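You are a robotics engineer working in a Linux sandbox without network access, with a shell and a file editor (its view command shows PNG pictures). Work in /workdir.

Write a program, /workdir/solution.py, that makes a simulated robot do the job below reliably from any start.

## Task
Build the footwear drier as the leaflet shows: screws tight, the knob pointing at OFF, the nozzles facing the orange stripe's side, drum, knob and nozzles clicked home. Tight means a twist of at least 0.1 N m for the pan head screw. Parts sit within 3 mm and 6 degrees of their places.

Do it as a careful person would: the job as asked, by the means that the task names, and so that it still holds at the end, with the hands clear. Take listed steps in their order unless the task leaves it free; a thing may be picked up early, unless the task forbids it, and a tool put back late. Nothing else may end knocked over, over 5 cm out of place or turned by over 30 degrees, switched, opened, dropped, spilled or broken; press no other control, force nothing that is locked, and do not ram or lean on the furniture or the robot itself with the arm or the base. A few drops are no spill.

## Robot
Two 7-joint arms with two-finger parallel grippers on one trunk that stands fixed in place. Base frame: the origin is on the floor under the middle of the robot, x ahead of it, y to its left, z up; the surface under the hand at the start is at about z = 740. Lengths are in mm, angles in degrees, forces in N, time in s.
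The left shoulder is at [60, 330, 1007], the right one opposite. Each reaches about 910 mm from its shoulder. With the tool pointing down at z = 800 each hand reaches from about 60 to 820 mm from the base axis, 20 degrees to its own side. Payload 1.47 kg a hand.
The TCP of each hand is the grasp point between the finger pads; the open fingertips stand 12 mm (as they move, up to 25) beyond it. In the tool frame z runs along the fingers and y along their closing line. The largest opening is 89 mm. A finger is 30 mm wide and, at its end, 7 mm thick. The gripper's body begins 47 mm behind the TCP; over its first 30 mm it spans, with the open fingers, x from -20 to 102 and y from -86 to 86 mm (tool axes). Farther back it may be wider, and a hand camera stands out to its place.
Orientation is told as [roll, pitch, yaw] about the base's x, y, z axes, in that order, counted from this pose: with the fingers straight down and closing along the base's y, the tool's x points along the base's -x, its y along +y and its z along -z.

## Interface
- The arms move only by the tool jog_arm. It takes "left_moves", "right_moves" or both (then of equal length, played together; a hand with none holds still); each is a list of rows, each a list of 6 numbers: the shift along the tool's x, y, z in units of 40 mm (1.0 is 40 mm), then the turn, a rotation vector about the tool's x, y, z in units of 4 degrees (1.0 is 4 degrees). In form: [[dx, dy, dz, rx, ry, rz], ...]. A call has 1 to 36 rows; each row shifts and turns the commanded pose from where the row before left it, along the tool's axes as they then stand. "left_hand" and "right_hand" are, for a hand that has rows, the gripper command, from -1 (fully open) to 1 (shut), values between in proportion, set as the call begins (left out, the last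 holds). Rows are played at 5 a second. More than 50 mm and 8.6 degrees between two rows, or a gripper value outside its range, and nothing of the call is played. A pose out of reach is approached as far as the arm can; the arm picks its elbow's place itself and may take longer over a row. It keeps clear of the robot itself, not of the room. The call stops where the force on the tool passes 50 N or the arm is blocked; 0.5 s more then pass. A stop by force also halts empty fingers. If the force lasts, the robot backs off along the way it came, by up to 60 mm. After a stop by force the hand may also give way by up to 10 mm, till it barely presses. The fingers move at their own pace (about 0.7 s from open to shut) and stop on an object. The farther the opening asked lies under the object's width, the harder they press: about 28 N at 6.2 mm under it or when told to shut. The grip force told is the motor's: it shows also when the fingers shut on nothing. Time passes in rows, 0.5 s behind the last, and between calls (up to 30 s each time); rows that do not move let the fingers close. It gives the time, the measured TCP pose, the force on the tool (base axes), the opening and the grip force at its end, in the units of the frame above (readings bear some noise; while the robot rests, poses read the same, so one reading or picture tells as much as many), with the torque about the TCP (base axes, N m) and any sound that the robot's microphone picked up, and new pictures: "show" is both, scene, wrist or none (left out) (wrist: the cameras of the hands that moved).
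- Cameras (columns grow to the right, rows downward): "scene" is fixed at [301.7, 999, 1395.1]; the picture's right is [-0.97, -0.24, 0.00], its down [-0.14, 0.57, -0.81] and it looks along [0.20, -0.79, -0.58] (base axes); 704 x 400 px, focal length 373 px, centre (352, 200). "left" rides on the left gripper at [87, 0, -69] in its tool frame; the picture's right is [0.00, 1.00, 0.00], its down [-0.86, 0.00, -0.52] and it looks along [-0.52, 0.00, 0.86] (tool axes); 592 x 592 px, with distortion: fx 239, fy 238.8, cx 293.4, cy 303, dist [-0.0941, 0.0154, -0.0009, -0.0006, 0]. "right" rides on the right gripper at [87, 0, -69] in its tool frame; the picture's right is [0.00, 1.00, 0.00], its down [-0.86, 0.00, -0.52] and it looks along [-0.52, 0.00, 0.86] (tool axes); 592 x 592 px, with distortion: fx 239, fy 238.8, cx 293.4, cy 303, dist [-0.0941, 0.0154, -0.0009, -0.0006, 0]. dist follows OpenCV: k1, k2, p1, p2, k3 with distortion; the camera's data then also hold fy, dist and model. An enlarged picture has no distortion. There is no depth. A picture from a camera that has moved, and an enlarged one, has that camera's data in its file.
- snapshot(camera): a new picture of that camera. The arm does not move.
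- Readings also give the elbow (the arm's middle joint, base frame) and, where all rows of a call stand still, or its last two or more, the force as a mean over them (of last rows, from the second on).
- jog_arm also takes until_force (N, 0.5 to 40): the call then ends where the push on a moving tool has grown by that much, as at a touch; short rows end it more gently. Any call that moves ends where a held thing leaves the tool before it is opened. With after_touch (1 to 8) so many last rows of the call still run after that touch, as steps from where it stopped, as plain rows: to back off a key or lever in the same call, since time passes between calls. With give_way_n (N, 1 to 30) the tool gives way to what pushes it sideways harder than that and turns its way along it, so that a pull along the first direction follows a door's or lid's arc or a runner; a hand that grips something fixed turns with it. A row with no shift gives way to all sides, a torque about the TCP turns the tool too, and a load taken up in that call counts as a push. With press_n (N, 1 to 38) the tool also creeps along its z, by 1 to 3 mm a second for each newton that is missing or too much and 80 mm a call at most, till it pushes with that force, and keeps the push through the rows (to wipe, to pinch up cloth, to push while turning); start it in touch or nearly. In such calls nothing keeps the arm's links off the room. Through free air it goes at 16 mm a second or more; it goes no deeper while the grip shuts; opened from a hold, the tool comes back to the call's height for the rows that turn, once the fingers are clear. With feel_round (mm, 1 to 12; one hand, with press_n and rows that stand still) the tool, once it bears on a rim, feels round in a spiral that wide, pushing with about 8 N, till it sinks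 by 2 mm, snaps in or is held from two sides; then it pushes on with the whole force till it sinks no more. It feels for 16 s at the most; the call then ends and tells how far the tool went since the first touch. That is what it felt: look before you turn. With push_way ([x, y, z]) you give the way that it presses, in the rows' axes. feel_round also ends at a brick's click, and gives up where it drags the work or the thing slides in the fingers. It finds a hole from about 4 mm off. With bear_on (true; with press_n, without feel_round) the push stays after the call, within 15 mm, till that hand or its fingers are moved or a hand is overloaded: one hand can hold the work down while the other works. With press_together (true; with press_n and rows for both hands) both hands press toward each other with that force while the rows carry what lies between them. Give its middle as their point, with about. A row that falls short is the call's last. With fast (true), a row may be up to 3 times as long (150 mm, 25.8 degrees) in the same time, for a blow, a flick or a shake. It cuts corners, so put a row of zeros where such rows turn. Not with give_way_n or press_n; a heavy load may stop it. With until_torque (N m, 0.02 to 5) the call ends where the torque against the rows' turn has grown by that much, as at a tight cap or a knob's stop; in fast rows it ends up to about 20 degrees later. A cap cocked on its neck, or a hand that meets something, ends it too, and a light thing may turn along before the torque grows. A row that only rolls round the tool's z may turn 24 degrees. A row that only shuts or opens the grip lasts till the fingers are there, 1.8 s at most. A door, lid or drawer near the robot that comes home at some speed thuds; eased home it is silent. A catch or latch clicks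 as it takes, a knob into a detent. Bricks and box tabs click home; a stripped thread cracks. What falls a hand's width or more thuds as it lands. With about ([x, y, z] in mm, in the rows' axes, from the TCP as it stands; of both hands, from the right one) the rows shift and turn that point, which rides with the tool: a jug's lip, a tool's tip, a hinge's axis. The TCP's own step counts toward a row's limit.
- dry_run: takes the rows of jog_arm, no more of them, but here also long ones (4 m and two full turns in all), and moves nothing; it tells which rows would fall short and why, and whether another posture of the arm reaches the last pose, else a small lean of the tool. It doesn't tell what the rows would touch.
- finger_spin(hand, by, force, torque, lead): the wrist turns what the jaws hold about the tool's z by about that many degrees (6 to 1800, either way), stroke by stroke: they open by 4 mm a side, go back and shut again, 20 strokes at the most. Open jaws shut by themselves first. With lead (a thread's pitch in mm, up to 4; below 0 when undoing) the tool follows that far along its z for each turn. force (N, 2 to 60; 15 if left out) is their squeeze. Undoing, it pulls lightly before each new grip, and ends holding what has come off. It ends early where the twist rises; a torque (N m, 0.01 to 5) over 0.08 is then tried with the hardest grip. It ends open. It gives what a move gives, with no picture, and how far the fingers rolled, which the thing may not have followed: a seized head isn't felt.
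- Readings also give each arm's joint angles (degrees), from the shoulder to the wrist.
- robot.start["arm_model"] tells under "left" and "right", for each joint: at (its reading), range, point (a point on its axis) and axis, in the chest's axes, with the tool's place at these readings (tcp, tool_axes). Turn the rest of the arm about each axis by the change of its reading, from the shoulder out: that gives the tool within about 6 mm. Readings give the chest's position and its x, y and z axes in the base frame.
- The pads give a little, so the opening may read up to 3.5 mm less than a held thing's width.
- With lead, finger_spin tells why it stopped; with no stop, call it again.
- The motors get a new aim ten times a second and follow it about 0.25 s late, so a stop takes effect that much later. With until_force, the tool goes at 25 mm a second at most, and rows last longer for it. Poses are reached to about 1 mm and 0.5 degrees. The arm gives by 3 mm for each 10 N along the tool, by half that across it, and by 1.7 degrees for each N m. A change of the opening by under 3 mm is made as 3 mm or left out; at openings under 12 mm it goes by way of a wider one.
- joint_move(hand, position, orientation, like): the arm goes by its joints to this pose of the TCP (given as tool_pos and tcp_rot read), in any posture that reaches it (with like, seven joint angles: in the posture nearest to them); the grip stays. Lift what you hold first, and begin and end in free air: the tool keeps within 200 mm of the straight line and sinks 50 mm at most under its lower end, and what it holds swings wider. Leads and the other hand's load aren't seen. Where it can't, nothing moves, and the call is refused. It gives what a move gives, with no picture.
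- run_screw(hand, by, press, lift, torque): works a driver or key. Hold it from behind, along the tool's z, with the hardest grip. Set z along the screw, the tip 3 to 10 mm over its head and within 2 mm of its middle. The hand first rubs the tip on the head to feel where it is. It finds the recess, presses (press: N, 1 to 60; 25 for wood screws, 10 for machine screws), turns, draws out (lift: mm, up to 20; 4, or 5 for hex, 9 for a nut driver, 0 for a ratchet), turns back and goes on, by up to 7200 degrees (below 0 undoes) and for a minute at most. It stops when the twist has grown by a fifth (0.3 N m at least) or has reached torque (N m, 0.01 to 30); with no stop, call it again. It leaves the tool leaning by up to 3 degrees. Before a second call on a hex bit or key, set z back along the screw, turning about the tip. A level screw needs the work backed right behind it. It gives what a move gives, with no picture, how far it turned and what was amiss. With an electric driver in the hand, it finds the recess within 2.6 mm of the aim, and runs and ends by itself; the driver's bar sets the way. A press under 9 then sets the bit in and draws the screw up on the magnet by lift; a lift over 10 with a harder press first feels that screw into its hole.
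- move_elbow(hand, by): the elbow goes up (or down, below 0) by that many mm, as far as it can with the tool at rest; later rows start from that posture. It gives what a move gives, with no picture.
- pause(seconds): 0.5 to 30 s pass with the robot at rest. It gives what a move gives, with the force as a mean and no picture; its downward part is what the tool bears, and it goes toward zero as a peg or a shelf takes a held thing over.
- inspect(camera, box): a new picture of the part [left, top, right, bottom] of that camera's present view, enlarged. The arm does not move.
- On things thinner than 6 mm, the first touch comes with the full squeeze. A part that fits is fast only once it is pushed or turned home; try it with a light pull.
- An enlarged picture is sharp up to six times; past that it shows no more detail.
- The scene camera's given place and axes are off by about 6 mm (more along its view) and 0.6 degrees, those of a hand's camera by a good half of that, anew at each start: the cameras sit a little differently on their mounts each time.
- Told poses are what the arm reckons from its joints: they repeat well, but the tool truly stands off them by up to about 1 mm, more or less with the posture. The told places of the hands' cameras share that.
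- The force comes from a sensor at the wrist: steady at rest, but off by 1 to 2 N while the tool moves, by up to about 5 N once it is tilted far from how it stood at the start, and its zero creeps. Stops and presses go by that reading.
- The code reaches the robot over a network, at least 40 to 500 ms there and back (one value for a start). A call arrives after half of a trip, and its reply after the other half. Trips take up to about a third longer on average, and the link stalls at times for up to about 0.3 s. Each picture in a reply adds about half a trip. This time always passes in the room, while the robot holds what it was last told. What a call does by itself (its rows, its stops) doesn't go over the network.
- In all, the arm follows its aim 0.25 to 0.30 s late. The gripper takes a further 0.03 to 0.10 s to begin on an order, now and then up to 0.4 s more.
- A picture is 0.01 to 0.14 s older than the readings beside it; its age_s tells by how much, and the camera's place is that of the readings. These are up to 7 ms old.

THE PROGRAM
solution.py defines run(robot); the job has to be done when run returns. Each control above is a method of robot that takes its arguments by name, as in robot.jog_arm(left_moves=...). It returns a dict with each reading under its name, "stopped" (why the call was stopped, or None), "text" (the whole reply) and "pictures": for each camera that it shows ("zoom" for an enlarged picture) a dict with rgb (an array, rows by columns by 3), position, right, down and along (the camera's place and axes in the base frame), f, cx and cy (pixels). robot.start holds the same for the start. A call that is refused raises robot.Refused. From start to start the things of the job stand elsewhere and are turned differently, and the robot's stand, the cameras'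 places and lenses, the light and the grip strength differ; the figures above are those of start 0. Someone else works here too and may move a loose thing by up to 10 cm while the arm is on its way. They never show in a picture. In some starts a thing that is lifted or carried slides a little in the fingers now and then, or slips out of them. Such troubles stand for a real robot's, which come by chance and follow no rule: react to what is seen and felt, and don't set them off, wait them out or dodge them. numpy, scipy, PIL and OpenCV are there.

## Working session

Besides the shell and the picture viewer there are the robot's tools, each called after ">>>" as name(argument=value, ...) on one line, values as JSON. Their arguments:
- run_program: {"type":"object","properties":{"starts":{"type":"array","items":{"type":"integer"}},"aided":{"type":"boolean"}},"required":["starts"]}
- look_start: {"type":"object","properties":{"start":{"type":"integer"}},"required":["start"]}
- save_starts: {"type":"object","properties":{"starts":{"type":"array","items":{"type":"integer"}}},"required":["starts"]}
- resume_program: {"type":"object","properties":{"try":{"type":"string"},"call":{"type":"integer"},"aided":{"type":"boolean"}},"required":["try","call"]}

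Start 0 reads:
time_s: 0.0
left_tool_pos: [392.1, 245.6, 1080.1]
left_tcp_rot: [0.0, 0.0, 0.0]
left_wrist_force: [0.0, 0.0, 0.0]
left_ft_torque: [0.0, 0.0, 0.0]
left_opening: 88.8
left_grasp_force: 0.1
left_joint angles: [35.1, -27.6, -15.9, 123.4, -7.4, 83.4, -158.2]
left_elbow: [-6.1, 394.1, 1290.0]
right_tool_pos: [431.9, -167.6, 994.0]
right_tcp_rot: [0.0, -0.1, 0.0]
right_wrist_force: [0.0, 0.0, 0.0]
right_ft_torque: [0.0, 0.0, 0.0]
right_opening: 88.8
right_grasp_force: 0.0
right_joint angles: [82.9, -22.9, -52.1, 125.7, -19.1, 69.9, -140.1]
right_elbow: [91.0, -419.0, 1289.0]
chest position: [-0.0, 0.0, 1007.1]
chest axes: [[1.0, 0.0, 0.0], [0.0, 1.0, 0.0], [0.0, 0.0, 1.0]]
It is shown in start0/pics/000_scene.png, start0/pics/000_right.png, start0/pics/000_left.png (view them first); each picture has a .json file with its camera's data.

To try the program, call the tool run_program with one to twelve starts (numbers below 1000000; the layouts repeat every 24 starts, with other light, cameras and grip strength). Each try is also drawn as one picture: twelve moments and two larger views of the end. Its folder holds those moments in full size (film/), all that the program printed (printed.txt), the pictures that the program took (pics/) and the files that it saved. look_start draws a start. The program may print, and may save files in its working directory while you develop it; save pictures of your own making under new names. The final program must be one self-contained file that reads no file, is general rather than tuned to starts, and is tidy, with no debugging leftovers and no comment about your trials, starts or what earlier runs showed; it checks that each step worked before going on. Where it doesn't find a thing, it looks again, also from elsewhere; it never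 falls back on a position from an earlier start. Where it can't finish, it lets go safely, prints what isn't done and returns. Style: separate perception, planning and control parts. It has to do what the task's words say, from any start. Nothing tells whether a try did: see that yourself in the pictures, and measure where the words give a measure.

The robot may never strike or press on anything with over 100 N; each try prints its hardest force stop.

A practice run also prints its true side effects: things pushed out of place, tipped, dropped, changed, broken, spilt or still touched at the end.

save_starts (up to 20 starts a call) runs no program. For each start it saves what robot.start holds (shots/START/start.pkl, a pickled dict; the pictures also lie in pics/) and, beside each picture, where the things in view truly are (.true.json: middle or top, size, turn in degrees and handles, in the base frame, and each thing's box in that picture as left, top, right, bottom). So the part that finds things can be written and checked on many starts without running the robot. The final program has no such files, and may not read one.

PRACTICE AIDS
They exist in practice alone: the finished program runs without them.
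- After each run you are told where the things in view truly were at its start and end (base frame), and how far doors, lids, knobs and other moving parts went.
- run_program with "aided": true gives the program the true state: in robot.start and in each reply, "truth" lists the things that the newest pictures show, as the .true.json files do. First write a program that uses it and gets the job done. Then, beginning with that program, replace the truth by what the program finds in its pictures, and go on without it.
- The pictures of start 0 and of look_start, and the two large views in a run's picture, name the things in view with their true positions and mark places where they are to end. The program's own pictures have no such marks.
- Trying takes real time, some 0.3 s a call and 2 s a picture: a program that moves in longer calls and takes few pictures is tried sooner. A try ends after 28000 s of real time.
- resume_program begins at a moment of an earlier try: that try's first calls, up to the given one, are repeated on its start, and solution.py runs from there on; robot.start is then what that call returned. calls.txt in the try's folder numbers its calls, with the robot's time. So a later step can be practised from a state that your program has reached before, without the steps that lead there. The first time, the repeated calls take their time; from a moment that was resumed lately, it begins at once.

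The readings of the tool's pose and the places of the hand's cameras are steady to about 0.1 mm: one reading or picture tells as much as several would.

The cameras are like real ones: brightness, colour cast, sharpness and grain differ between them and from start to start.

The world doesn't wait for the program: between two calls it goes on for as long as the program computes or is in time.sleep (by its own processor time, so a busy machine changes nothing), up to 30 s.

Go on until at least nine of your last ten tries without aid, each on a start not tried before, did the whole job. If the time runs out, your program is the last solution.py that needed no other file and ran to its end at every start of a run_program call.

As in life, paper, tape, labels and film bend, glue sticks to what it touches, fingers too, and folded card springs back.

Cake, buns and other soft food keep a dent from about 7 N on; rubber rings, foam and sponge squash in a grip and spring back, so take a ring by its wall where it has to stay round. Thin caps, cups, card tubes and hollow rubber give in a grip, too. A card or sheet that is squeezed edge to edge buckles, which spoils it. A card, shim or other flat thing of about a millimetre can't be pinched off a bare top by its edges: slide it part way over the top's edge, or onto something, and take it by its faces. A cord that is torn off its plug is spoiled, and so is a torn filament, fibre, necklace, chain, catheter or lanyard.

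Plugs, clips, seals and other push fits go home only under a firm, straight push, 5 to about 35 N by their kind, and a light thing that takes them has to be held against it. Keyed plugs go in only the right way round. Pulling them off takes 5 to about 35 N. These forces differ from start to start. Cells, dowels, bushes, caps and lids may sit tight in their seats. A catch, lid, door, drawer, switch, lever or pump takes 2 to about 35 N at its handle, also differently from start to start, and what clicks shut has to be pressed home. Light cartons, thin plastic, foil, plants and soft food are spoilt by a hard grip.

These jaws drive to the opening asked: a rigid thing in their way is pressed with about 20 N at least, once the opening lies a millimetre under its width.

```bash
cd /workdir; ls -laR . | head -50; for f in start0/pics/*.json; do echo $f; cat $f; echo; done; nproc; free -g; python3 -c "import cv2, numpy, scipy; print(cv2.__version__, numpy.__version__, scipy.__version__)"
```

```text
.:
total 16
drwxr-xr-x  4 agent agent 4096 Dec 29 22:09 .
drwxr-xr-x 22 root  root  4096 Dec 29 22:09 ..
drwxr-xr-x  2 agent agent 4096 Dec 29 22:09 pics
drwxr-xr-x  3 agent agent 4096 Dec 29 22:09 start0

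./pics:
total 8
drwxr-xr-x 2 agent agent 4096 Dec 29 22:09 .
drwxr-xr-x 4 agent agent 4096 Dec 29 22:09 ..

./start0:
total 12
drwxr-xr-x 3 agent agent 4096 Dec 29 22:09 .
drwxr-xr-x 4 agent agent 4096 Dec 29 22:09 ..
drwxr-xr-x 2 agent agent 4096 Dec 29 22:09 pics

./start0/pics:
total 1316
drwxr-xr-x 2 agent agent   4096 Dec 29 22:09 .
drwxr-xr-x 3 agent agent   4096 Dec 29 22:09 ..
-rw-r--r-- 1 agent agent    272 Jan  1  1970 000_left.json
-rw-r--r-- 1 agent agent 448503 Jan  1  1970 000_left.png
-rw-r--r-- 1 agent agent    276 Jan  1  1970 000_right.json
-rw-r--r-- 1 agent agent 441756 Jan  1  1970 000_right.png
-rw-r--r-- 1 agent agent    196 Jan  1  1970 000_scene.json
-rw-r--r-- 1 agent agent 431086 Jan  1  1970 000_scene.png
start0/pics/000_left.json
{"position": [306.0, 245.7, 1149.8], "right": [0.0004, 1.0, -0.0008], "down": [0.8559, -0.0, 0.5171], "along": [0.5171, -0.0009, -0.8559], "f": 239.0, "cx": 293.4, "cy": 303.0, "fy": 238.8, "dist": [-0.0941, 0.0154, -0.0009, -0.0006, 0], "model": "radial", "age_s": 0.122}
start0/pics/000_right.json
{"position": [346.2, -166.5, 1063.7], "right": [0.0013, 1.0, -0.0012], "down": [0.8556, -0.0006, 0.5175], "along": [0.5176, -0.0017, -0.8556], "f": 239.0, "cx": 293.4, "cy": 303.0, "fy": 238.8, "dist": [-0.0941, 0.0154, -0.0009, -0.0006, 0], "model": "radial", "age_s": 0.126}
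start0/pics/000_scene.json
{"position": [301.7, 999.0, 1395.1], "right": [-0.9697, -0.2442, 0.0], "down": [-0.1429, 0.5673, -0.8111], "along": [0.1981, -0.7865, -0.585], "f": 372.8, "cx": 352.0, "cy": 200.0, "age_s": 0.106}
2
               total        used        free      shared  buff/cache   available
Mem:               3           0           3           0           0           3
Swap:              0           0           0
4.12.0 2.3.5 1.16.1
```

View /workdir/start0/pics/000_scene.png

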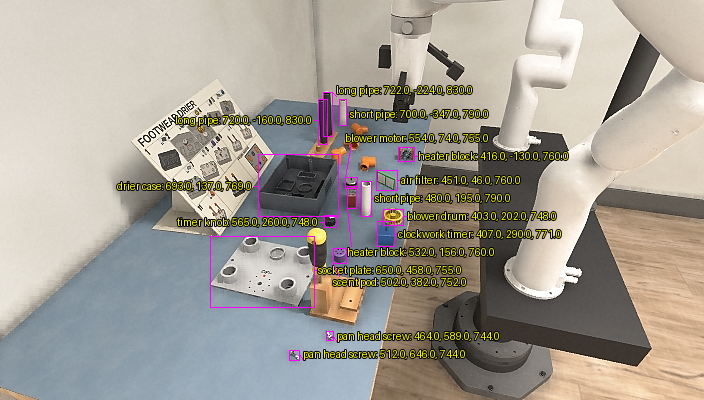

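View /workdir/start0/pics/000_right.png

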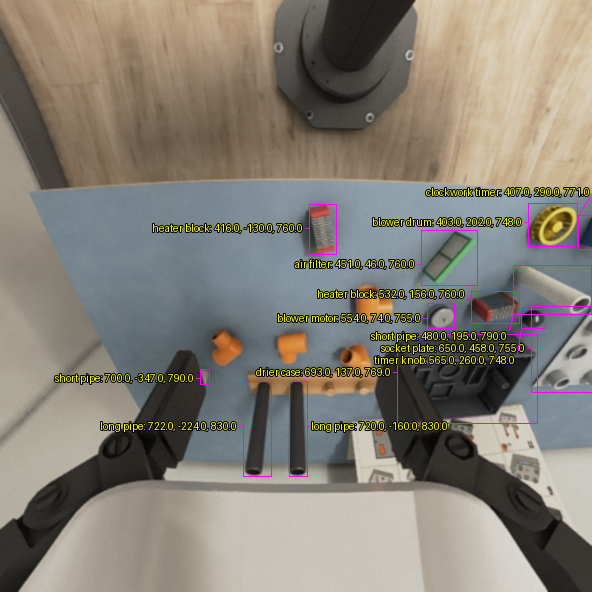

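View /workdir/start0/pics/000_left.png

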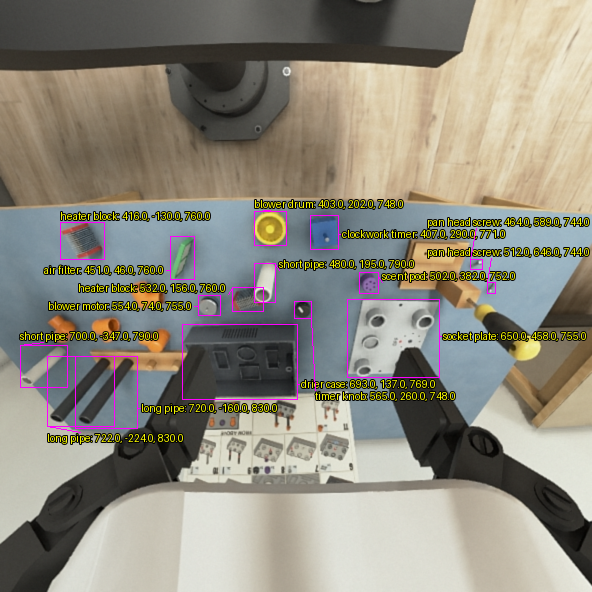

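>>> save_starts(starts=[0,1,2,3,4,5,6,7,8,9,10,11])

```text
shots/0: start.pkl, pics/000_scene.true.json, pics/000_right.true.json, pics/000_left.true.json
shots/1: start.pkl, pics/000_scene.true.json, pics/000_right.true.json, pics/000_left.true.json
shots/2: start.pkl, pics/000_scene.true.json, pics/000_right.true.json, pics/000_left.true.json
shots/3: start.pkl, pics/000_scene.true.json, pics/000_right.true.json, pics/000_left.true.json
shots/4: start.pkl, pics/000_scene.true.json, pics/000_right.true.json, pics/000_left.true.json
shots/5: start.pkl, pics/000_scene.true.json, pics/000_right.true.json, pics/000_left.true.json
shots/6: start.pkl, pics/000_scene.true.json, pics/000_right.true.json, pics/000_left.true.json
shots/7: start.pkl, pics/000_scene.true.json, pics/000_right.true.json, pics/000_left.true.json
shots/8: start.pkl, pics/000_scene.true.json, pics/000_right.true.json, pics/000_left.true.json
shots/9: start.pkl, pics/000_scene.true.json, pics/000_right.true.json, pics/000_left.true.json
shots/10: start.pkl, pics/000_scene.true.json, pics/000_right.true.json, pics/000_left.true.json
shots/11: start.pkl, pics/000_scene.true.json, pics/000_right.true.json, pics/000_left.true.json
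```

>>> save_starts(starts=[12,13,14,15,16,17,18,19,20,21,22,23])

```text
shots/12: start.pkl, pics/000_scene.true.json, pics/000_right.true.json, pics/000_left.true.json
shots/13: start.pkl, pics/000_scene.true.json, pics/000_right.true.json, pics/000_left.true.json
shots/14: start.pkl, pics/000_scene.true.json, pics/000_right.true.json, pics/000_left.true.json
shots/15: start.pkl, pics/000_scene.true.json, pics/000_right.true.json, pics/000_left.true.json
shots/16: start.pkl, pics/000_scene.true.json, pics/000_right.true.json, pics/000_left.true.json
shots/17: start.pkl, pics/000_scene.true.json, pics/000_right.true.json, pics/000_left.true.json
shots/18: start.pkl, pics/000_scene.true.json, pics/000_right.true.json, pics/000_left.true.json
shots/19: start.pkl, pics/000_scene.true.json, pics/000_right.true.json, pics/000_left.true.json
shots/20: start.pkl, pics/000_scene.true.json, pics/000_right.true.json, pics/000_left.true.json
shots/21: start.pkl, pics/000_scene.true.json, pics/000_right.true.json, pics/000_left.true.json
shots/22: start.pkl, pics/000_scene.true.json, pics/000_right.true.json, pics/000_left.true.json
shots/23: start.pkl, pics/000_scene.true.json, pics/000_right.true.json, pics/000_left.true.json
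```

```bash
cd /workdir; ls -R shots/0; cat shots/0/pics/000_scene.true.json; echo; python3 -c "
import pickle
d=pickle.load(open('shots/0/start.pkl','rb'))
for k,v in d.items():
    if k=='pictures':
        for c,p in v.items(): print(c,{a:(b.shape if hasattr(b,'shape') and a=='rgb' else b) for a,b in p.items()})
    else: print(k,':',v)
"
```

```text
shots/0:
pics
start.pkl

shots/0/pics:
000_left.json
000_left.png
000_left.true.json
000_right.json
000_right.png
000_right.true.json
000_scene.json
000_scene.png
000_scene.true.json
{"time_s": 0.0, "things": [{"name": "drier case", "centre": [693.0, 137.0, 769.0], "size": [220.0, 170.0, 59.0], "yaw": 93.0, "tilt": 0, "foot_top_z": [740.0, 799.0], "box": [258, 154, 338, 216]}, {"name": "blower motor", "centre": [554.0, 74.0, 755.0], "size": [36.0, 36.0, 31.0], "yaw": -84.0, "tilt": 0, "foot_top_z": [740.0, 771.0], "box": [345, 177, 357, 188]}, {"name": "clockwork timer", "centre": [407.0, 290.0, 771.0], "size": [40.0, 40.0, 63.0], "yaw": 99.0, "tilt": 0, "foot_top_z": [740.0, 803.0], "box": [377, 221, 394, 246]}, {"name": "air filter", "centre": [451.0, 46.0, 760.0], "size": [70.0, 8.0, 41.0], "yaw": -29.0, "tilt": 0, "foot_top_z": [740.0, 781.0], "box": [376, 170, 397, 190]}, {"name": "heater block", "centre": [532.0, 156.0, 760.0], "size": [22.0, 50.0, 40.0], "yaw": 17.0, "tilt": 0, "foot_top_z": [740.0, 780.0], "box": [347, 186, 356, 208]}, {"name": "heater block", "centre": [416.0, -130.0, 760.0], "size": [22.0, 50.0, 40.0], "yaw": -77.0, "tilt": 0, "foot_top_z": [740.0, 780.0], "box": [398, 147, 414, 161]}, {"name": "socket plate", "centre": [650.0, 458.0, 755.0], "size": [211.0, 161.0, 30.0], "yaw": 179.0, "tilt": 0, "foot_top_z": [740.0, 770.0], "box": [210, 236, 314, 307]}, {"name": "scent pod", "centre": [502.0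, 382.0, 752.0], "size": [30.0, 30.0, 24.0], "yaw": -112.0, "tilt": 0, "foot_top_z": [740.0, 764.0], "box": [333, 248, 346, 263]}, {"name": "long pipe", "centre": [722.0, -224.0, 830.0], "size": [26.0, 26.0, 160.0], "yaw": -88.0, "tilt": 0, "foot_top_z": [750.0, 910.0], "box": [323, 92, 332, 136]}, {"name": "long pipe", "centre": [720.0, -160.0, 830.0], "size": [26.0, 26.0, 160.0], "yaw": -88.0, "tilt": 0, "foot_top_z": [750.0, 910.0], "box": [318, 99, 327, 144]}, {"name": "short pipe", "centre": [700.0, -347.0, 790.0], "size": [26.0, 26.0, 100.0], "yaw": 9.0, "tilt": 0, "foot_top_z": [740.0, 840.0], "box": [339, 99, 346, 125]}, {"name": "short pipe", "centre": [480.0, 195.0, 790.0], "size": [26.0, 26.0, 100.0], "yaw": 31.0, "tilt": 0, "foot_top_z": [740.0, 840.0], "box": [361, 181, 371, 216]}, {"name": "blower drum", "centre": [403.0, 202.0, 748.0], "size": [52.0, 52.0, 17.0], "yaw": -160.0, "tilt": 0, "foot_top_z": [740.0, 757.0], "box": [383, 209, 403, 225]}, {"name": "pan head screw", "centre": [512.0, 646.0, 744.0], "size": [11.0, 11.0, 20.0], "yaw": 103.0, "tilt": 79, "foot_top_z": [736.0, 752.0], "box": [289, 350, 299, 360]}, {"name": "pan head screw", "centre": [464.0, 589.0, 744.0], "size": [11.0, 11.0, 20.0], "yaw": -103.0, "tilt": 79, "foot_top_z": [736.0, 752.0], "box": [326, 331, 333, 340]}, {"name": "timer knob", "centre": [565.0, 260.0, 748.0], "size": [32.0, 32.0, 17.0], "yaw": 122.0, "tilt": 0, "foot_top_z": [740.0, 757.0], "box": [324, 215, 336, 227]}]}
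stopped : None
text : time_s: 0.0
left_tool_pos: [392.1, 245.6, 1080.1]
left_tcp_rot: [0.0, 0.0, 0.0]
left_wrist_force: [0.0, 0.0, 0.0]
left_ft_torque: [0.0, 0.0, 0.0]
left_opening: 88.8
left_grasp_force: 0.1
left_joint angles: [35.1, -27.6, -15.9, 123.4, -7.4, 83.4, -158.2]
left_elbow: [-6.1, 394.1, 1290.0]
right_tool_pos: [431.9, -167.6, 994.0]
right_tcp_rot: [0.0, -0.1, 0.0]
right_wrist_force: [0.0, 0.0, 0.0]
right_ft_torque: [0.0, 0.0, 0.0]
right_opening: 88.8
right_grasp_force: 0.0
right_joint angles: [82.9, -22.9, -52.1, 125.7, -19.1, 69.9, -140.1]
right_elbow: [91.0, -419.0, 1289.0]
chest position: [-0.0, 0.0, 1007.1]
chest axes: [[1.0, 0.0, 0.0], [0.0, 1.0, 0.0], [0.0, 0.0, 1.0]]
time_s : 0.0
left_tool_pos : [392.1, 245.6, 1080.1]
left_tcp_rot : [0.0, 0.0, 0.0]
left_wrist_force : [0.0, 0.0, 0.0]
left_ft_torque : [0.0, 0.0, 0.0]
left_opening : 88.8
left_grasp_force : 0.1
left_joint angles : [35.1, -27.6, -15.9, 123.4, -7.4, 83.4, -158.2]
left_elbow : [-6.1, 394.1, 1290.0]
right_tool_pos : [431.9, -167.6, 994.0]
right_tcp_rot : [0.0, -0.1, 0.0]
right_wrist_force : [0.0, 0.0, 0.0]
right_ft_torque : [0.0, 0.0, 0.0]
right_opening : 88.8
right_grasp_force : 0.0
right_joint angles : [82.9, -22.9, -52.1, 125.7, -19.1, 69.9, -140.1]
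right_elbow : [91.0, -419.0, 1289.0]
chest position : [-0.0, 0.0, 1007.1]
chest axes : [[1.0, 0.0, 0.0], [0.0, 1.0, 0.0], [0.0, 0.0, 1.0]]
scene {'position': array([ 301.7,  999. , 1395.1]), 'right': array([-0.9697, -0.2442,  0.    ]), 'down': array([-0.1429,  0.5673, -0.8111]), 'along': array([ 0.1981, -0.7865, -0.585 ]), 'f': 372.8, 'cx': 352.0, 'cy': 200.0, 'age_s': 0.106, 'rgb': (400, 704, 3)}
right {'position': array([ 346.2, -166.5, 1063.7]), 'right': array([ 0.0013,  1.    , -0.0012]), 'down': array([ 8.556e-01, -6.000e-04,  5.175e-01]), 'along': array([ 0.5176, -0.0017, -0.8556]), 'f': 239.0, 'cx': 293.4, 'cy': 303.0, 'fy': 238.8, 'dist': array([-0.0941,  0.0154, -0.0009, -0.0006,  0.    ]), 'model': 'radial', 'age_s': 0.126, 'rgb': (592, 592, 3)}
left {'position': array([ 306. ,  245.7, 1149.8]), 'right': array([ 4.e-04,  1.e+00, -8.e-04]), 'down': array([ 0.8559, -0.    ,  0.5171]), 'along': array([ 0.5171, -0.0009, -0.8559]), 'f': 239.0, 'cx': 293.4, 'cy': 303.0, 'fy': 238.8, 'dist': array([-0.0941,  0.0154, -0.0009, -0.0006,  0.    ]), 'model': 'radial', 'age_s': 0.122, 'rgb': (592, 592, 3)}
arm_model : {'left': {'at': [35.09, -27.59, -15.87, 123.36, -7.36, 83.38, -158.18], 'range': [[-175.0, 175.0], [-116.0, 118.0], [-175.0, 175.0], [-3.0, 181.0], [-175.0, 175.0], [-95.0, 178.0], [-175.0, 175.0]], 'point': [[60.0, 330.0, 0.0], [60.0, 330.0, 0.0], [-51.1, 408.0, 259.7], [-6.2, 394.0, 283.1], [321.6, 273.6, 319.9], [321.6, 273.6, 319.9], [392.2, 245.4, 222.9]], 'axis': [[0.0, 0.0, -1.0], [0.5748, 0.8183, 0.0], [0.379, -0.2663, -0.8863], [0.3546, 0.9264, -0.1267], [-0.9223, 0.3688, 0.1153], [0.3713, 0.9285, 0.0006], [-0.0002, -0.0006, 1.0]], 'slides': [False, False, False, False, False, False, False], 'tcp': [392.2, 245.5, 73.1], 'tool_axes': [[-1.0, -0.0004, -0.0002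], [-0.0004, 1.0, 0.0006], [0.0002, 0.0006, -1.0]]}, 'right': {'at': [82.88, -22.92, -52.15, 125.69, -19.14, 69.87, -140.14], 'range': [[-175.0, 175.0], [-116.0, 118.0], [-175.0, 175.0], [-3.0, 181.0], [-175.0, 175.0], [-95.0, 178.0], [-175.0, 175.0]], 'point': [[60.0, -330.0, 0.0], [60.0, -330.0, 0.0], [45.8, -443.2, 269.9], [90.7, -418.9, 282.4], [373.3, -216.3, 233.6], [373.3, -216.3, 233.6], [431.8, -167.6, 136.7]], 'axis': [[0.0, 0.0, 1.0], [-0.9923, 0.124, 0.0], [-0.0483, -0.3864, 0.9211], [-0.5187, 0.7978, 0.3075], [0.7214, 0.6014, -0.3433], [-0.6404, 0.768, -0.0004], [0.001, 0.0002, -1.0]], 'slides': [False, False, False, False, False, False, False], 'tcp': [431.9, -167.6, -13.1], 'tool_axes': [[-1.0, 0.0006, -0.001], [0.0006, 1.0, 0.0002], [0.001, 0.0002, -1.0]]}}
```

```bash
cd /workdir; python3 -c "
import cv2, numpy as np
for k in range(2):
    ims=[cv2.imread(f'shots/{i}/pics/000_scene.png') for i in range(12*k,12*k+12)]
    rows=[np.hstack(ims[3*r:3*r+3]) for r in range(4)]
    cv2.imwrite(f'pics/scenes{k}.png',np.vstack(rows))
"
python3 -c "
import json
for i in range(24):
    T={}
    for c in ['scene','left','right']:
        for t in json.load(open(f'shots/{i}/pics/000_{c}.true.json'))['things']:
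            T[(t['name'],tuple(t['centre']))]=t
    print('--',i)
    print('; '.join(f\"{k[0]} {[int(x) for x in k[1]]} y{int(t['yaw'])}\"+(f\" t{t['tilt']}\" if t['tilt'] else '') for k,t in sorted(T.items())))
"
```

```text
-- 0
air filter [451, 46, 760] y-29; blower drum [403, 202, 748] y-160; blower motor [554, 74, 755] y-84; clockwork timer [407, 290, 771] y99; drier case [693, 137, 769] y93; heater block [416, -130, 760] y-77; heater block [532, 156, 760] y17; long pipe [720, -160, 830] y-88; long pipe [722, -224, 830] y-88; pan head screw [464, 589, 744] y-103 t79; pan head screw [512, 646, 744] y103 t79; scent pod [502, 382, 752] y-112; short pipe [480, 195, 790] y31; short pipe [700, -347, 790] y9; socket plate [650, 458, 755] y179; timer knob [565, 260, 748] y122
-- 1
air filter [494, 50, 760] y27; blower drum [482, 225, 748] y28; blower motor [402, 159, 755] y94; clockwork timer [508, -41, 771] y-86; drier case [683, 215, 769] y-92; heater block [479, 148, 760] y119; heater block [551, -221, 760] y20; long pipe [706, -187, 830] y-90; long pipe [706, -123, 830] y-90; pan head screw [446, 477, 744] y166 t79; pan head screw [492, 552, 756] y65 t79; scent pod [435, 402, 752] y-179; short pipe [708, 71, 783] y-170 t46; short pipe [785, -42, 790] y153; socket plate [718, 459, 755] y-88; timer knob [522, 382, 748] y-12
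-- 2
air filter [537, 166, 760] y6; blower drum [469, 238, 748] y52; blower motor [441, 350, 755] y57; clockwork timer [555, 552, 771] y-161; drier case [641, 339, 769] y105; heater block [468, 18, 760] y-88; heater block [505, 72, 760] y-31; long pipe [670, -68, 830] y-87; long pipe [673, -132, 830] y-87; pan head screw [505, 521, 744] y-85 t79; pan head screw [574, 720, 744] y-44 t79; scent pod [510, 756, 752] y61; short pipe [568, 113, 790] y-23; short pipe [810, 32, 790] y-131; socket plate [688, 599, 755] y90; timer knob [417, 501, 748] y-33
-- 3
air filter [459, 63, 760] y-17; blower drum [494, 225, 748] y106; blower motor [435, 377, 755] y168; clockwork timer [443, 114, 771] y91; drier case [642, 128, 769] y-94; heater block [519, -70, 760] y-153; heater block [827, -94, 760] y42; long pipe [715, -241, 830] y-91; long pipe [716, -177, 830] y-91; pan head screw [455, 645, 744] y-49 t79; pan head screw [513, 481, 756] y88 t79; scent pod [383, 488, 752] y59; short pipe [706, 276, 790] y173; short pipe [724, -318, 790] y-92; socket plate [704, 426, 755] y89; timer knob [429, 295, 748] y-165
-- 4
air filter [505, 118, 760] y-19; blower drum [395, 218, 748] y16; blower motor [453, 19, 755] y149; clockwork timer [434, 442, 771] y91; drier case [648, 238, 769] y-91; heater block [405, -132, 760] y141; heater block [491, 245, 760] y167; long pipe [737, -164, 830] y-94; long pipe [741, -100, 830] y-94; pan head screw [415, 507, 744] y-136 t79; pan head screw [513, 689, 744] y-110 t79; scent pod [511, 334, 752] y-98; short pipe [664, -132, 790] y174; short pipe [700, 90, 790] y-53; socket plate [686, 504, 755] y86; timer knob [507, 484, 748] y151
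-- 5
air filter [479, 103, 760] y-21; blower drum [532, 202, 748] y-73; blower motor [475, 375, 755] y-179; clockwork timer [532, 301, 771] y-62; drier case [680, 250, 769] y-90; heater block [499, -9, 760] y-129; heater block [572, -55, 760] y-135; long pipe [760, -126, 830] y-90; long pipe [760, -62, 830] y-90; pan head screw [428, 473, 744] y169 t79; pan head screw [503, 684, 744] y20 t79; scent pod [489, 435, 752] y-135; short pipe [559, 33, 790] y104; short pipe [861, -31, 790] y-144; socket plate [713, 519, 755] y82; timer knob [564, 433, 748] y54
-- 6
air filter [565, 15, 760] y21; blower drum [479, 218, 748] y-165; blower motor [469, 291, 755] y53; clockwork timer [518, 116, 771] y-117; drier case [670, 190, 769] y93; heater block [468, 4, 760] y-163; heater block [579, -53, 760] y152; long pipe [780, -129, 830] y-85; long pipe [785, -192, 830] y-85; pan head screw [541, 466, 744] y59 t79; pan head screw [585, 338, 744] y119 t79; scent pod [506, 676, 752] y158; short pipe [462, -110, 790] y130; short pipe [826, 112, 790] y-6; socket plate [737, 492, 755] y-93; timer knob [493, 359, 748] y-150
-- 7
air filter [513, 64, 760] y-13; blower drum [571, 260, 748] y85; blower motor [490, 207, 755] y-128; clockwork timer [585, 134, 771] y-82; drier case [710, 279, 769] y-91; heater block [530, -143, 760] y67; heater block [621, -59, 760] y0; long pipe [760, -126, 830] y-90; long pipe [760, -62, 830] y-90; pan head screw [491, 692, 744] y-24 t79; pan head screw [510, 503, 744] y151 t79; scent pod [496, 295, 752] y135; short pipe [546, -60, 790] y-61; short pipe [842, -219, 790] y48; socket plate [768, 620, 755] y59; timer knob [456, 400, 748] y59
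-- 8
air filter [468, -4, 760] y-18; blower drum [470, 98, 748] y-164; blower motor [467, 219, 755] y37; clockwork timer [464, 348, 771] y173; drier case [660, 136, 769] y-176; heater block [416, -72, 760] y129; heater block [695, -323, 760] y51; long pipe [733, -154, 830] y-80; long pipe [745, -217, 830] y-80; pan head screw [458, 439, 756] y8 t79; pan head screw [537, 360, 744] y93 t79; scent pod [401, 120, 752] y-69; short pipe [582, -11, 790] y-176; short pipe [733, 284, 790] y-94; socket plate [657, 440, 755] y-98; timer knob [392, 343, 748] y-155
-- 9
air filter [563, 35, 760] y-14; blower drum [560, 271, 748] y-121; blower motor [561, 140, 755] y92; clockwork timer [616, 378, 771] y-104; drier case [754, 175, 769] y-168; heater block [494, 163, 760] y-45; heater block [569, -39, 760] y-176; long pipe [805, -135, 830] y-89; long pipe [806, -199, 830] y-89; pan head screw [626, 459, 744] y174 t79; pan head screw [673, 454, 744] y100 t79; scent pod [573, 714, 752] y84; short pipe [522, -75, 790] y-91; short pipe [691, -231, 790] y-19; socket plate [787, 421, 755] y88; timer knob [514, 376, 748] y90
-- 10
air filter [497, 7, 760] y5; blower drum [550, 300, 748] y157; blower motor [456, 149, 755] y104; clockwork timer [508, -247, 771] y-11; drier case [696, 194, 769] y-87; heater block [452, -119, 760] y-58; heater block [547, 60, 760] y5; long pipe [750, -124, 830] y-87; long pipe [752, -188, 830] y-87; pan head screw [453, 546, 744] y-130 t79; pan head screw [491, 614, 744] y-157 t79; scent pod [479, 215, 752] y3; short pipe [578, -227, 790] y-9; short pipe [832, -37, 790] y78; socket plate [697, 441, 755] y-3; timer knob [555, 215, 748] y-62
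-- 11
air filter [411, -3, 760] y21; blower drum [455, 217, 748] y-1; blower motor [367, 220, 755] y-34; clockwork timer [488, -62, 771] y-164; drier case [619, 190, 769] y-93; heater block [372, -125, 760] y84; heater block [489, 120, 760] y169; long pipe [650, -164, 830] y-92; long pipe [651, -100, 830] y-92; pan head screw [365, 457, 744] y-73 t79; pan head screw [437, 522, 756] y101 t79; scent pod [390, 398, 752] y-171; short pipe [416, 99, 790] y-121; short pipe [772, -81, 790] y13; socket plate [619, 446, 755] y-171; timer knob [412, 302, 748] y-78
-- 12
air filter [450, 123, 760] y-12; blower drum [423, 360, 748] y91; blower motor [446, 208, 755] y110; clockwork timer [445, -97, 771] y-170; drier case [646, 405, 769] y-178; heater block [541, 62, 760] y69; heater block [617, 213, 760] y54; long pipe [731, 9, 830] y-87; long pipe [733, -55, 830] y-87; pan head screw [428, 528, 744] y-151 t79; pan head screw [544, 827, 744] y65 t79; scent pod [518, 176, 752] y103; short pipe [490, -172, 790] y74; short pipe [875, -57, 790] y86; socket plate [652, 693, 755] y4; timer knob [411, 451, 748] y160
-- 13
air filter [507, 17, 760] y-3; air nozzle [544, 81, 764] y-103; blower drum [425, 295, 748] y82; blower motor [492, 178, 755] y-62; clockwork timer [462, -58, 771] y-99; drier case [630, 250, 769] y-90; heater block [407, 23, 760] y-53; heater block [619, 13, 760] y-86; long pipe [764, -108, 830] y-96; long pipe [771, -44, 830] y-96; pan head screw [471, 660, 744] y65 t79; scent pod [491, 267, 752] y-114; short pipe [685, -147, 790] y130; short pipe [693, -66, 790] y82; socket plate [675, 552, 755] y85; timer knob [543, 411, 748] y-122
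-- 14
air filter [499, 45, 760] y-5; blower drum [522, 244, 748] y-58; blower motor [559, 111, 755] y-95; clockwork timer [452, 138, 771] y172; drier case [709, 211, 769] y-104; heater block [559, -249, 760] y-127; heater block [638, -125, 760] y6; long pipe [760, -176, 830] y-90; long pipe [760, -112, 830] y-90; pan head screw [540, 664, 744] y125 t79; pan head screw [578, 390, 744] y-148 t79; scent pod [436, 530, 752] y-121; short pipe [760, -257, 790] y61; short pipe [890, -29, 790] y-130; socket plate [734, 554, 755] y46; timer knob [489, 377, 748] y-163
-- 15
air filter [502, 100, 760] y-7; blower drum [489, 205, 748] y-60; blower motor [510, -63, 755] y-121; clockwork timer [584, 37, 771] y173; drier case [687, 204, 769] y79; heater block [541, 280, 760] y-75; heater block [604, -146, 760] y-164; long pipe [760, -176, 830] y-90; long pipe [760, -112, 830] y-90; pan head screw [455, 556, 762] y-83; pan head screw [594, 382, 744] y-14 t79; scent pod [749, 371, 752] y-132; short pipe [457, 3, 790] y-135; short pipe [853, 5, 753] y87 t90; socket plate [719, 552, 755] y-2; timer knob [543, 399, 748] y-158
-- 16
air filter [469, 124, 760] y18; blower drum [530, 331, 748] y-90; blower motor [568, 424, 755] y-54; clockwork timer [557, 126, 771] y-37; drier case [720, 199, 769] y-72; heater block [497, -41, 760] y-174; heater block [651, -161, 760] y-110; long pipe [742, -174, 830] y-94; long pipe [747, -110, 830] y-94; pan head screw [423, 494, 744] y162 t79; pan head screw [461, 676, 744] y159 t79; scent pod [468, 307, 752] y-93; short pipe [776, -266, 790] y-78; short pipe [902, 39, 790] y-132; socket plate [703, 480, 755] y-87; timer knob [453, 412, 748] y-76
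-- 17
air filter [406, -87, 760] y-20; blower drum [382, 97, 748] y-11; blower motor [368, 202, 755] y83; clockwork timer [513, 266, 771] y81; drier case [630, 109, 769] y-85; heater block [428, -135, 760] y92; heater block [428, 11, 760] y24; long pipe [664, -292, 830] y-94; long pipe [668, -228, 830] y-94; pan head screw [341, 511, 756] y74 t79; pan head screw [494, 543, 744] y165 t79; scent pod [477, 171, 752] y-4; short pipe [497, 107, 790] y-42; short pipe [591, -314, 790] y-21; socket plate [652, 403, 755] y-86; timer knob [385, 370, 748] y-148
-- 18
air filter [444, 40, 760] y-26; air nozzle [658, -3, 755] y168 t92; blower drum [429, 251, 748] y-27; blower motor [629, 319, 755] y142; clockwork timer [534, 321, 771] y88; drier case [626, 160, 769] y-91; heater block [456, -57, 760] y-46; heater block [633, -81, 760] y153; long pipe [821, -196, 830] y-95; long pipe [827, -132, 830] y-95; pan head screw [421, 541, 756] y-180 t79; scent pod [759, 252, 752] y-52; short pipe [513, -288, 790] y-27; short pipe [750, 39, 790] y144; socket plate [636, 535, 755] y88; timer knob [412, 376, 748] y-29
-- 19
air filter [446, 75, 760] y-32; blower drum [424, 147, 748] y178; blower motor [340, 272, 755] y102; clockwork timer [409, -48, 771] y22; drier case [603, 172, 769] y85; heater block [364, -183, 760] y144; heater block [445, -136, 760] y-119; long pipe [680, -171, 830] y-89; long pipe [681, -235, 830] y-89; pan head screw [410, 249, 744] y50 t79; pan head screw [456, 510, 756] y-11 t79; scent pod [380, 339, 752] y66; short pipe [528, -219, 790] y-12; short pipe [847, -82, 790] y98; socket plate [609, 451, 755] y-88; timer knob [467, 264, 748] y48
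-- 20
air filter [583, -29, 760] y5; blower drum [500, 263, 748] y-91; blower motor [564, 57, 755] y37; clockwork timer [482, -233, 771] y111; drier case [691, 199, 769] y176; heater block [493, -98, 760] y-2; heater block [591, -86, 760] y-171; long pipe [813, -80, 830] y-78; long pipe [827, -142, 830] y-78; pan head screw [488, 363, 744] y-108 t79; pan head screw [494, 592, 744] y-146 t79; scent pod [484, 102, 752] y-63; short pipe [571, -305, 790] y-59; short pipe [771, -247, 790] y-163; socket plate [709, 490, 755] y-105; timer knob [532, 365, 748] y162
-- 21
air filter [449, 27, 760] y-25; blower drum [473, 138, 748] y-52; blower motor [590, 346, 755] y83; clockwork timer [518, -244, 771] y146; drier case [640, 186, 769] y100; heater block [463, -106, 760] y-34; heater block [619, -103, 760] y-162; long pipe [710, -226, 830] y-90; long pipe [710, -162, 830] y-90; pan head screw [474, 611, 744] y159 t79; pan head screw [485, 380, 744] y-72 t79; scent pod [447, 315, 752] y178; short pipe [815, -150, 790] y81; short pipe [908, -208, 790] y149; socket plate [657, 512, 755] y63; timer knob [415, 216, 748] y125
-- 22
air filter [427, 3, 760] y15; blower drum [453, 143, 748] y-83; blower motor [432, 329, 755] y-133; clockwork timer [361, 178, 771] y-89; drier case [617, 153, 769] y-104; heater block [403, 68, 760] y-61; heater block [421, -169, 760] y68; long pipe [665, -226, 830] y-90; long pipe [665, -162, 830] y-90; pan head screw [362, 420, 744] y166 t79; pan head screw [410, 454, 744] y159 t79; scent pod [366, 331, 752] y-33; short pipe [343, 28, 790] y73; short pipe [771, -67, 790] y49; socket plate [653, 443, 755] y-83; timer knob [389, 250, 748] y128
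-- 23
air filter [528, 13, 760] y8; blower drum [489, 87, 748] y4; blower motor [762, 215, 755] y-139; clockwork timer [441, -94, 771] y-76; drier case [630, 150, 769] y-90; heater block [397, 78, 760] y-89; heater block [808, -146, 760] y-72; long pipe [700, -152, 830] y-89; long pipe [701, -216, 830] y-89; pan head screw [460, 256, 744] y3 t79; pan head screw [497, 408, 744] y-104 t79; scent pod [544, 406, 752] y-155; short pipe [474, -186, 790] y-8; short pipe [765, 28, 790] y163; socket plate [689, 442, 755] y75; timer knob [509, 256, 748] y165
```

View /workdir/pics/scenes0.png

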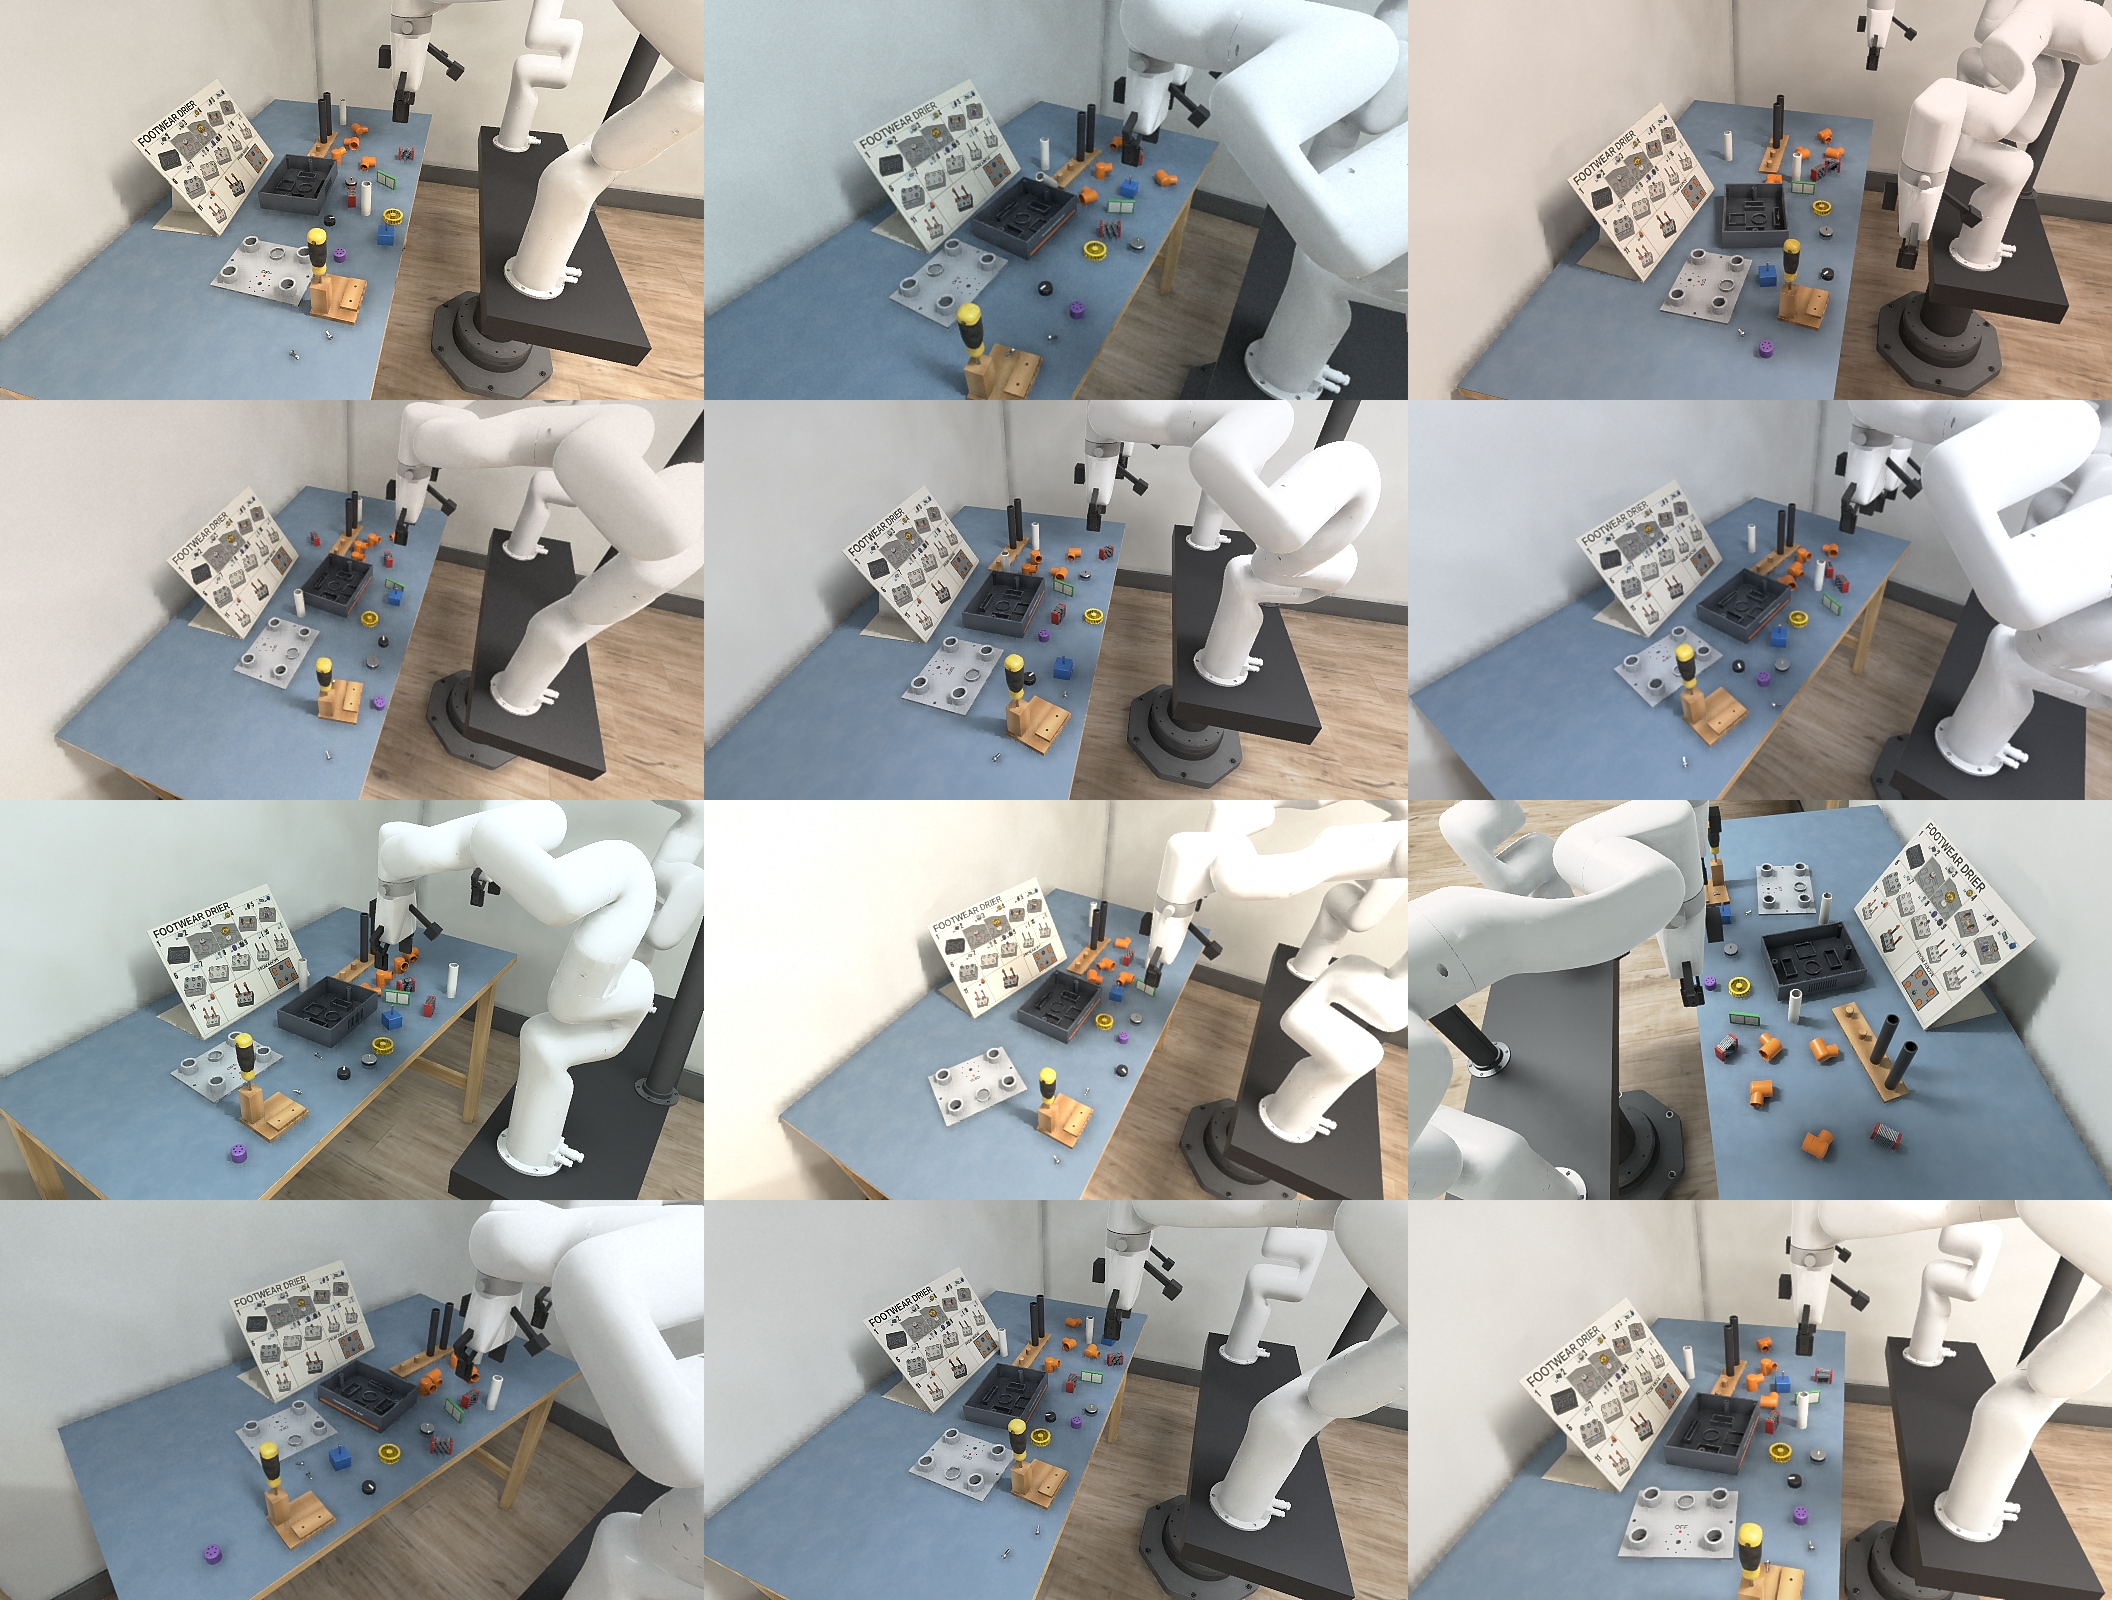

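```bash
mkdir -p /workdir/dev; cd /workdir; cat > dev/base.py <<'EOF'
import numpy as np, cv2, pickle, time
from scipy.spatial.transform import Rotation as Rot
R0=np.diag([-1.,1,-1])
def rpy2R(r): return Rot.from_euler('xyz',r,degrees=True).as_matrix()@R0
def R2rpy(R): return Rot.from_matrix(R@R0).as_euler('xyz',degrees=True)
class Rb:
    def __init__(s,robot):
        s.r=robot; s.last=robot.start; s.n=0
    def pose(s,h):
        return np.array(s.last[h+'_tool_pos'],float), rpy2R(s.last[h+'_tcp_rot'])
    def rows(s,p0,Ra,p1,Rb_,step=45,astep=8):
        rv=Rot.from_matrix(Ra.T@Rb_).as_rotvec()
        n=int(max(1,np.ceil(np.linalg.norm(p1-p0)/step),np.ceil(np.degrees(np.linalg.norm(rv))/astep)))
        out=[];R=Ra.copy()
        for i in range(n):
            d=R.T@(p1-p0)/n
            out.append(list(d/40)+list(np.degrees(rv)/n/4))
            R=R@Rot.from_rotvec(rv/n).as_matrix()
        return out
    def go(s,h,p,rpy,grip=None,**kw):
        p0,Ra=s.pose(h)
        Rt=rpy2R(rpy) if np.ndim(rpy)==1 else rpy
        rows=s.rows(p0,Ra,np.array(p,float),Rt,kw.pop('step',45))
        while rows:
            a={h+'_moves':rows[:36]}; rows=rows[36:]
            if grip is not None: a[h+'_hand']=grip
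            s.last=s.r.jog_arm(**a,**kw)
        print(h,'go',np.round(p,1),'->',s.last[h+'_tool_pos'],s.last[h+'_tcp_rot'],s.last['stopped'],s.last[h+'_wrist_force'],s.last[h+'_opening'])
        return s.last
    def save(s,name,pic):
        pickle.dump(pic,open(name+'.pkl','wb'))
    def snap(s,cam,name=None):
        r=s.r.snapshot(camera=cam)
        if name: s.save(name,r['pictures'][cam])
        return r
    def zoom(s,cam,box,name=None):
        r=s.r.inspect(camera=cam,box=[int(b) for b in box])
        if name: s.save(name,r['pictures']['zoom'])
        return r
EOF
cat dev/base.py > solution.py; cat >> solution.py <<'EOF'
def run(robot):
    b=Rb(robot)
    print({k:v for k,v in robot.start.items() if k=='truth'})
    r=b.go('left',[700,120,1050],[0,-10,0])
    print(r['text'])
    r=b.snap('left'); print(r['text']); print(r.keys())
    r=b.zoom('left',[100,100,500,500]); print(r['text']); print({k:(v if k!='rgb' else v.shape) for k,v in r['pictures']['zoom'].items()})
    print(r.get('truth'))
    r=b.zoom('scene',[120,70,290,240]);print(r['text'])
EOF
```

```text
(no output)
```

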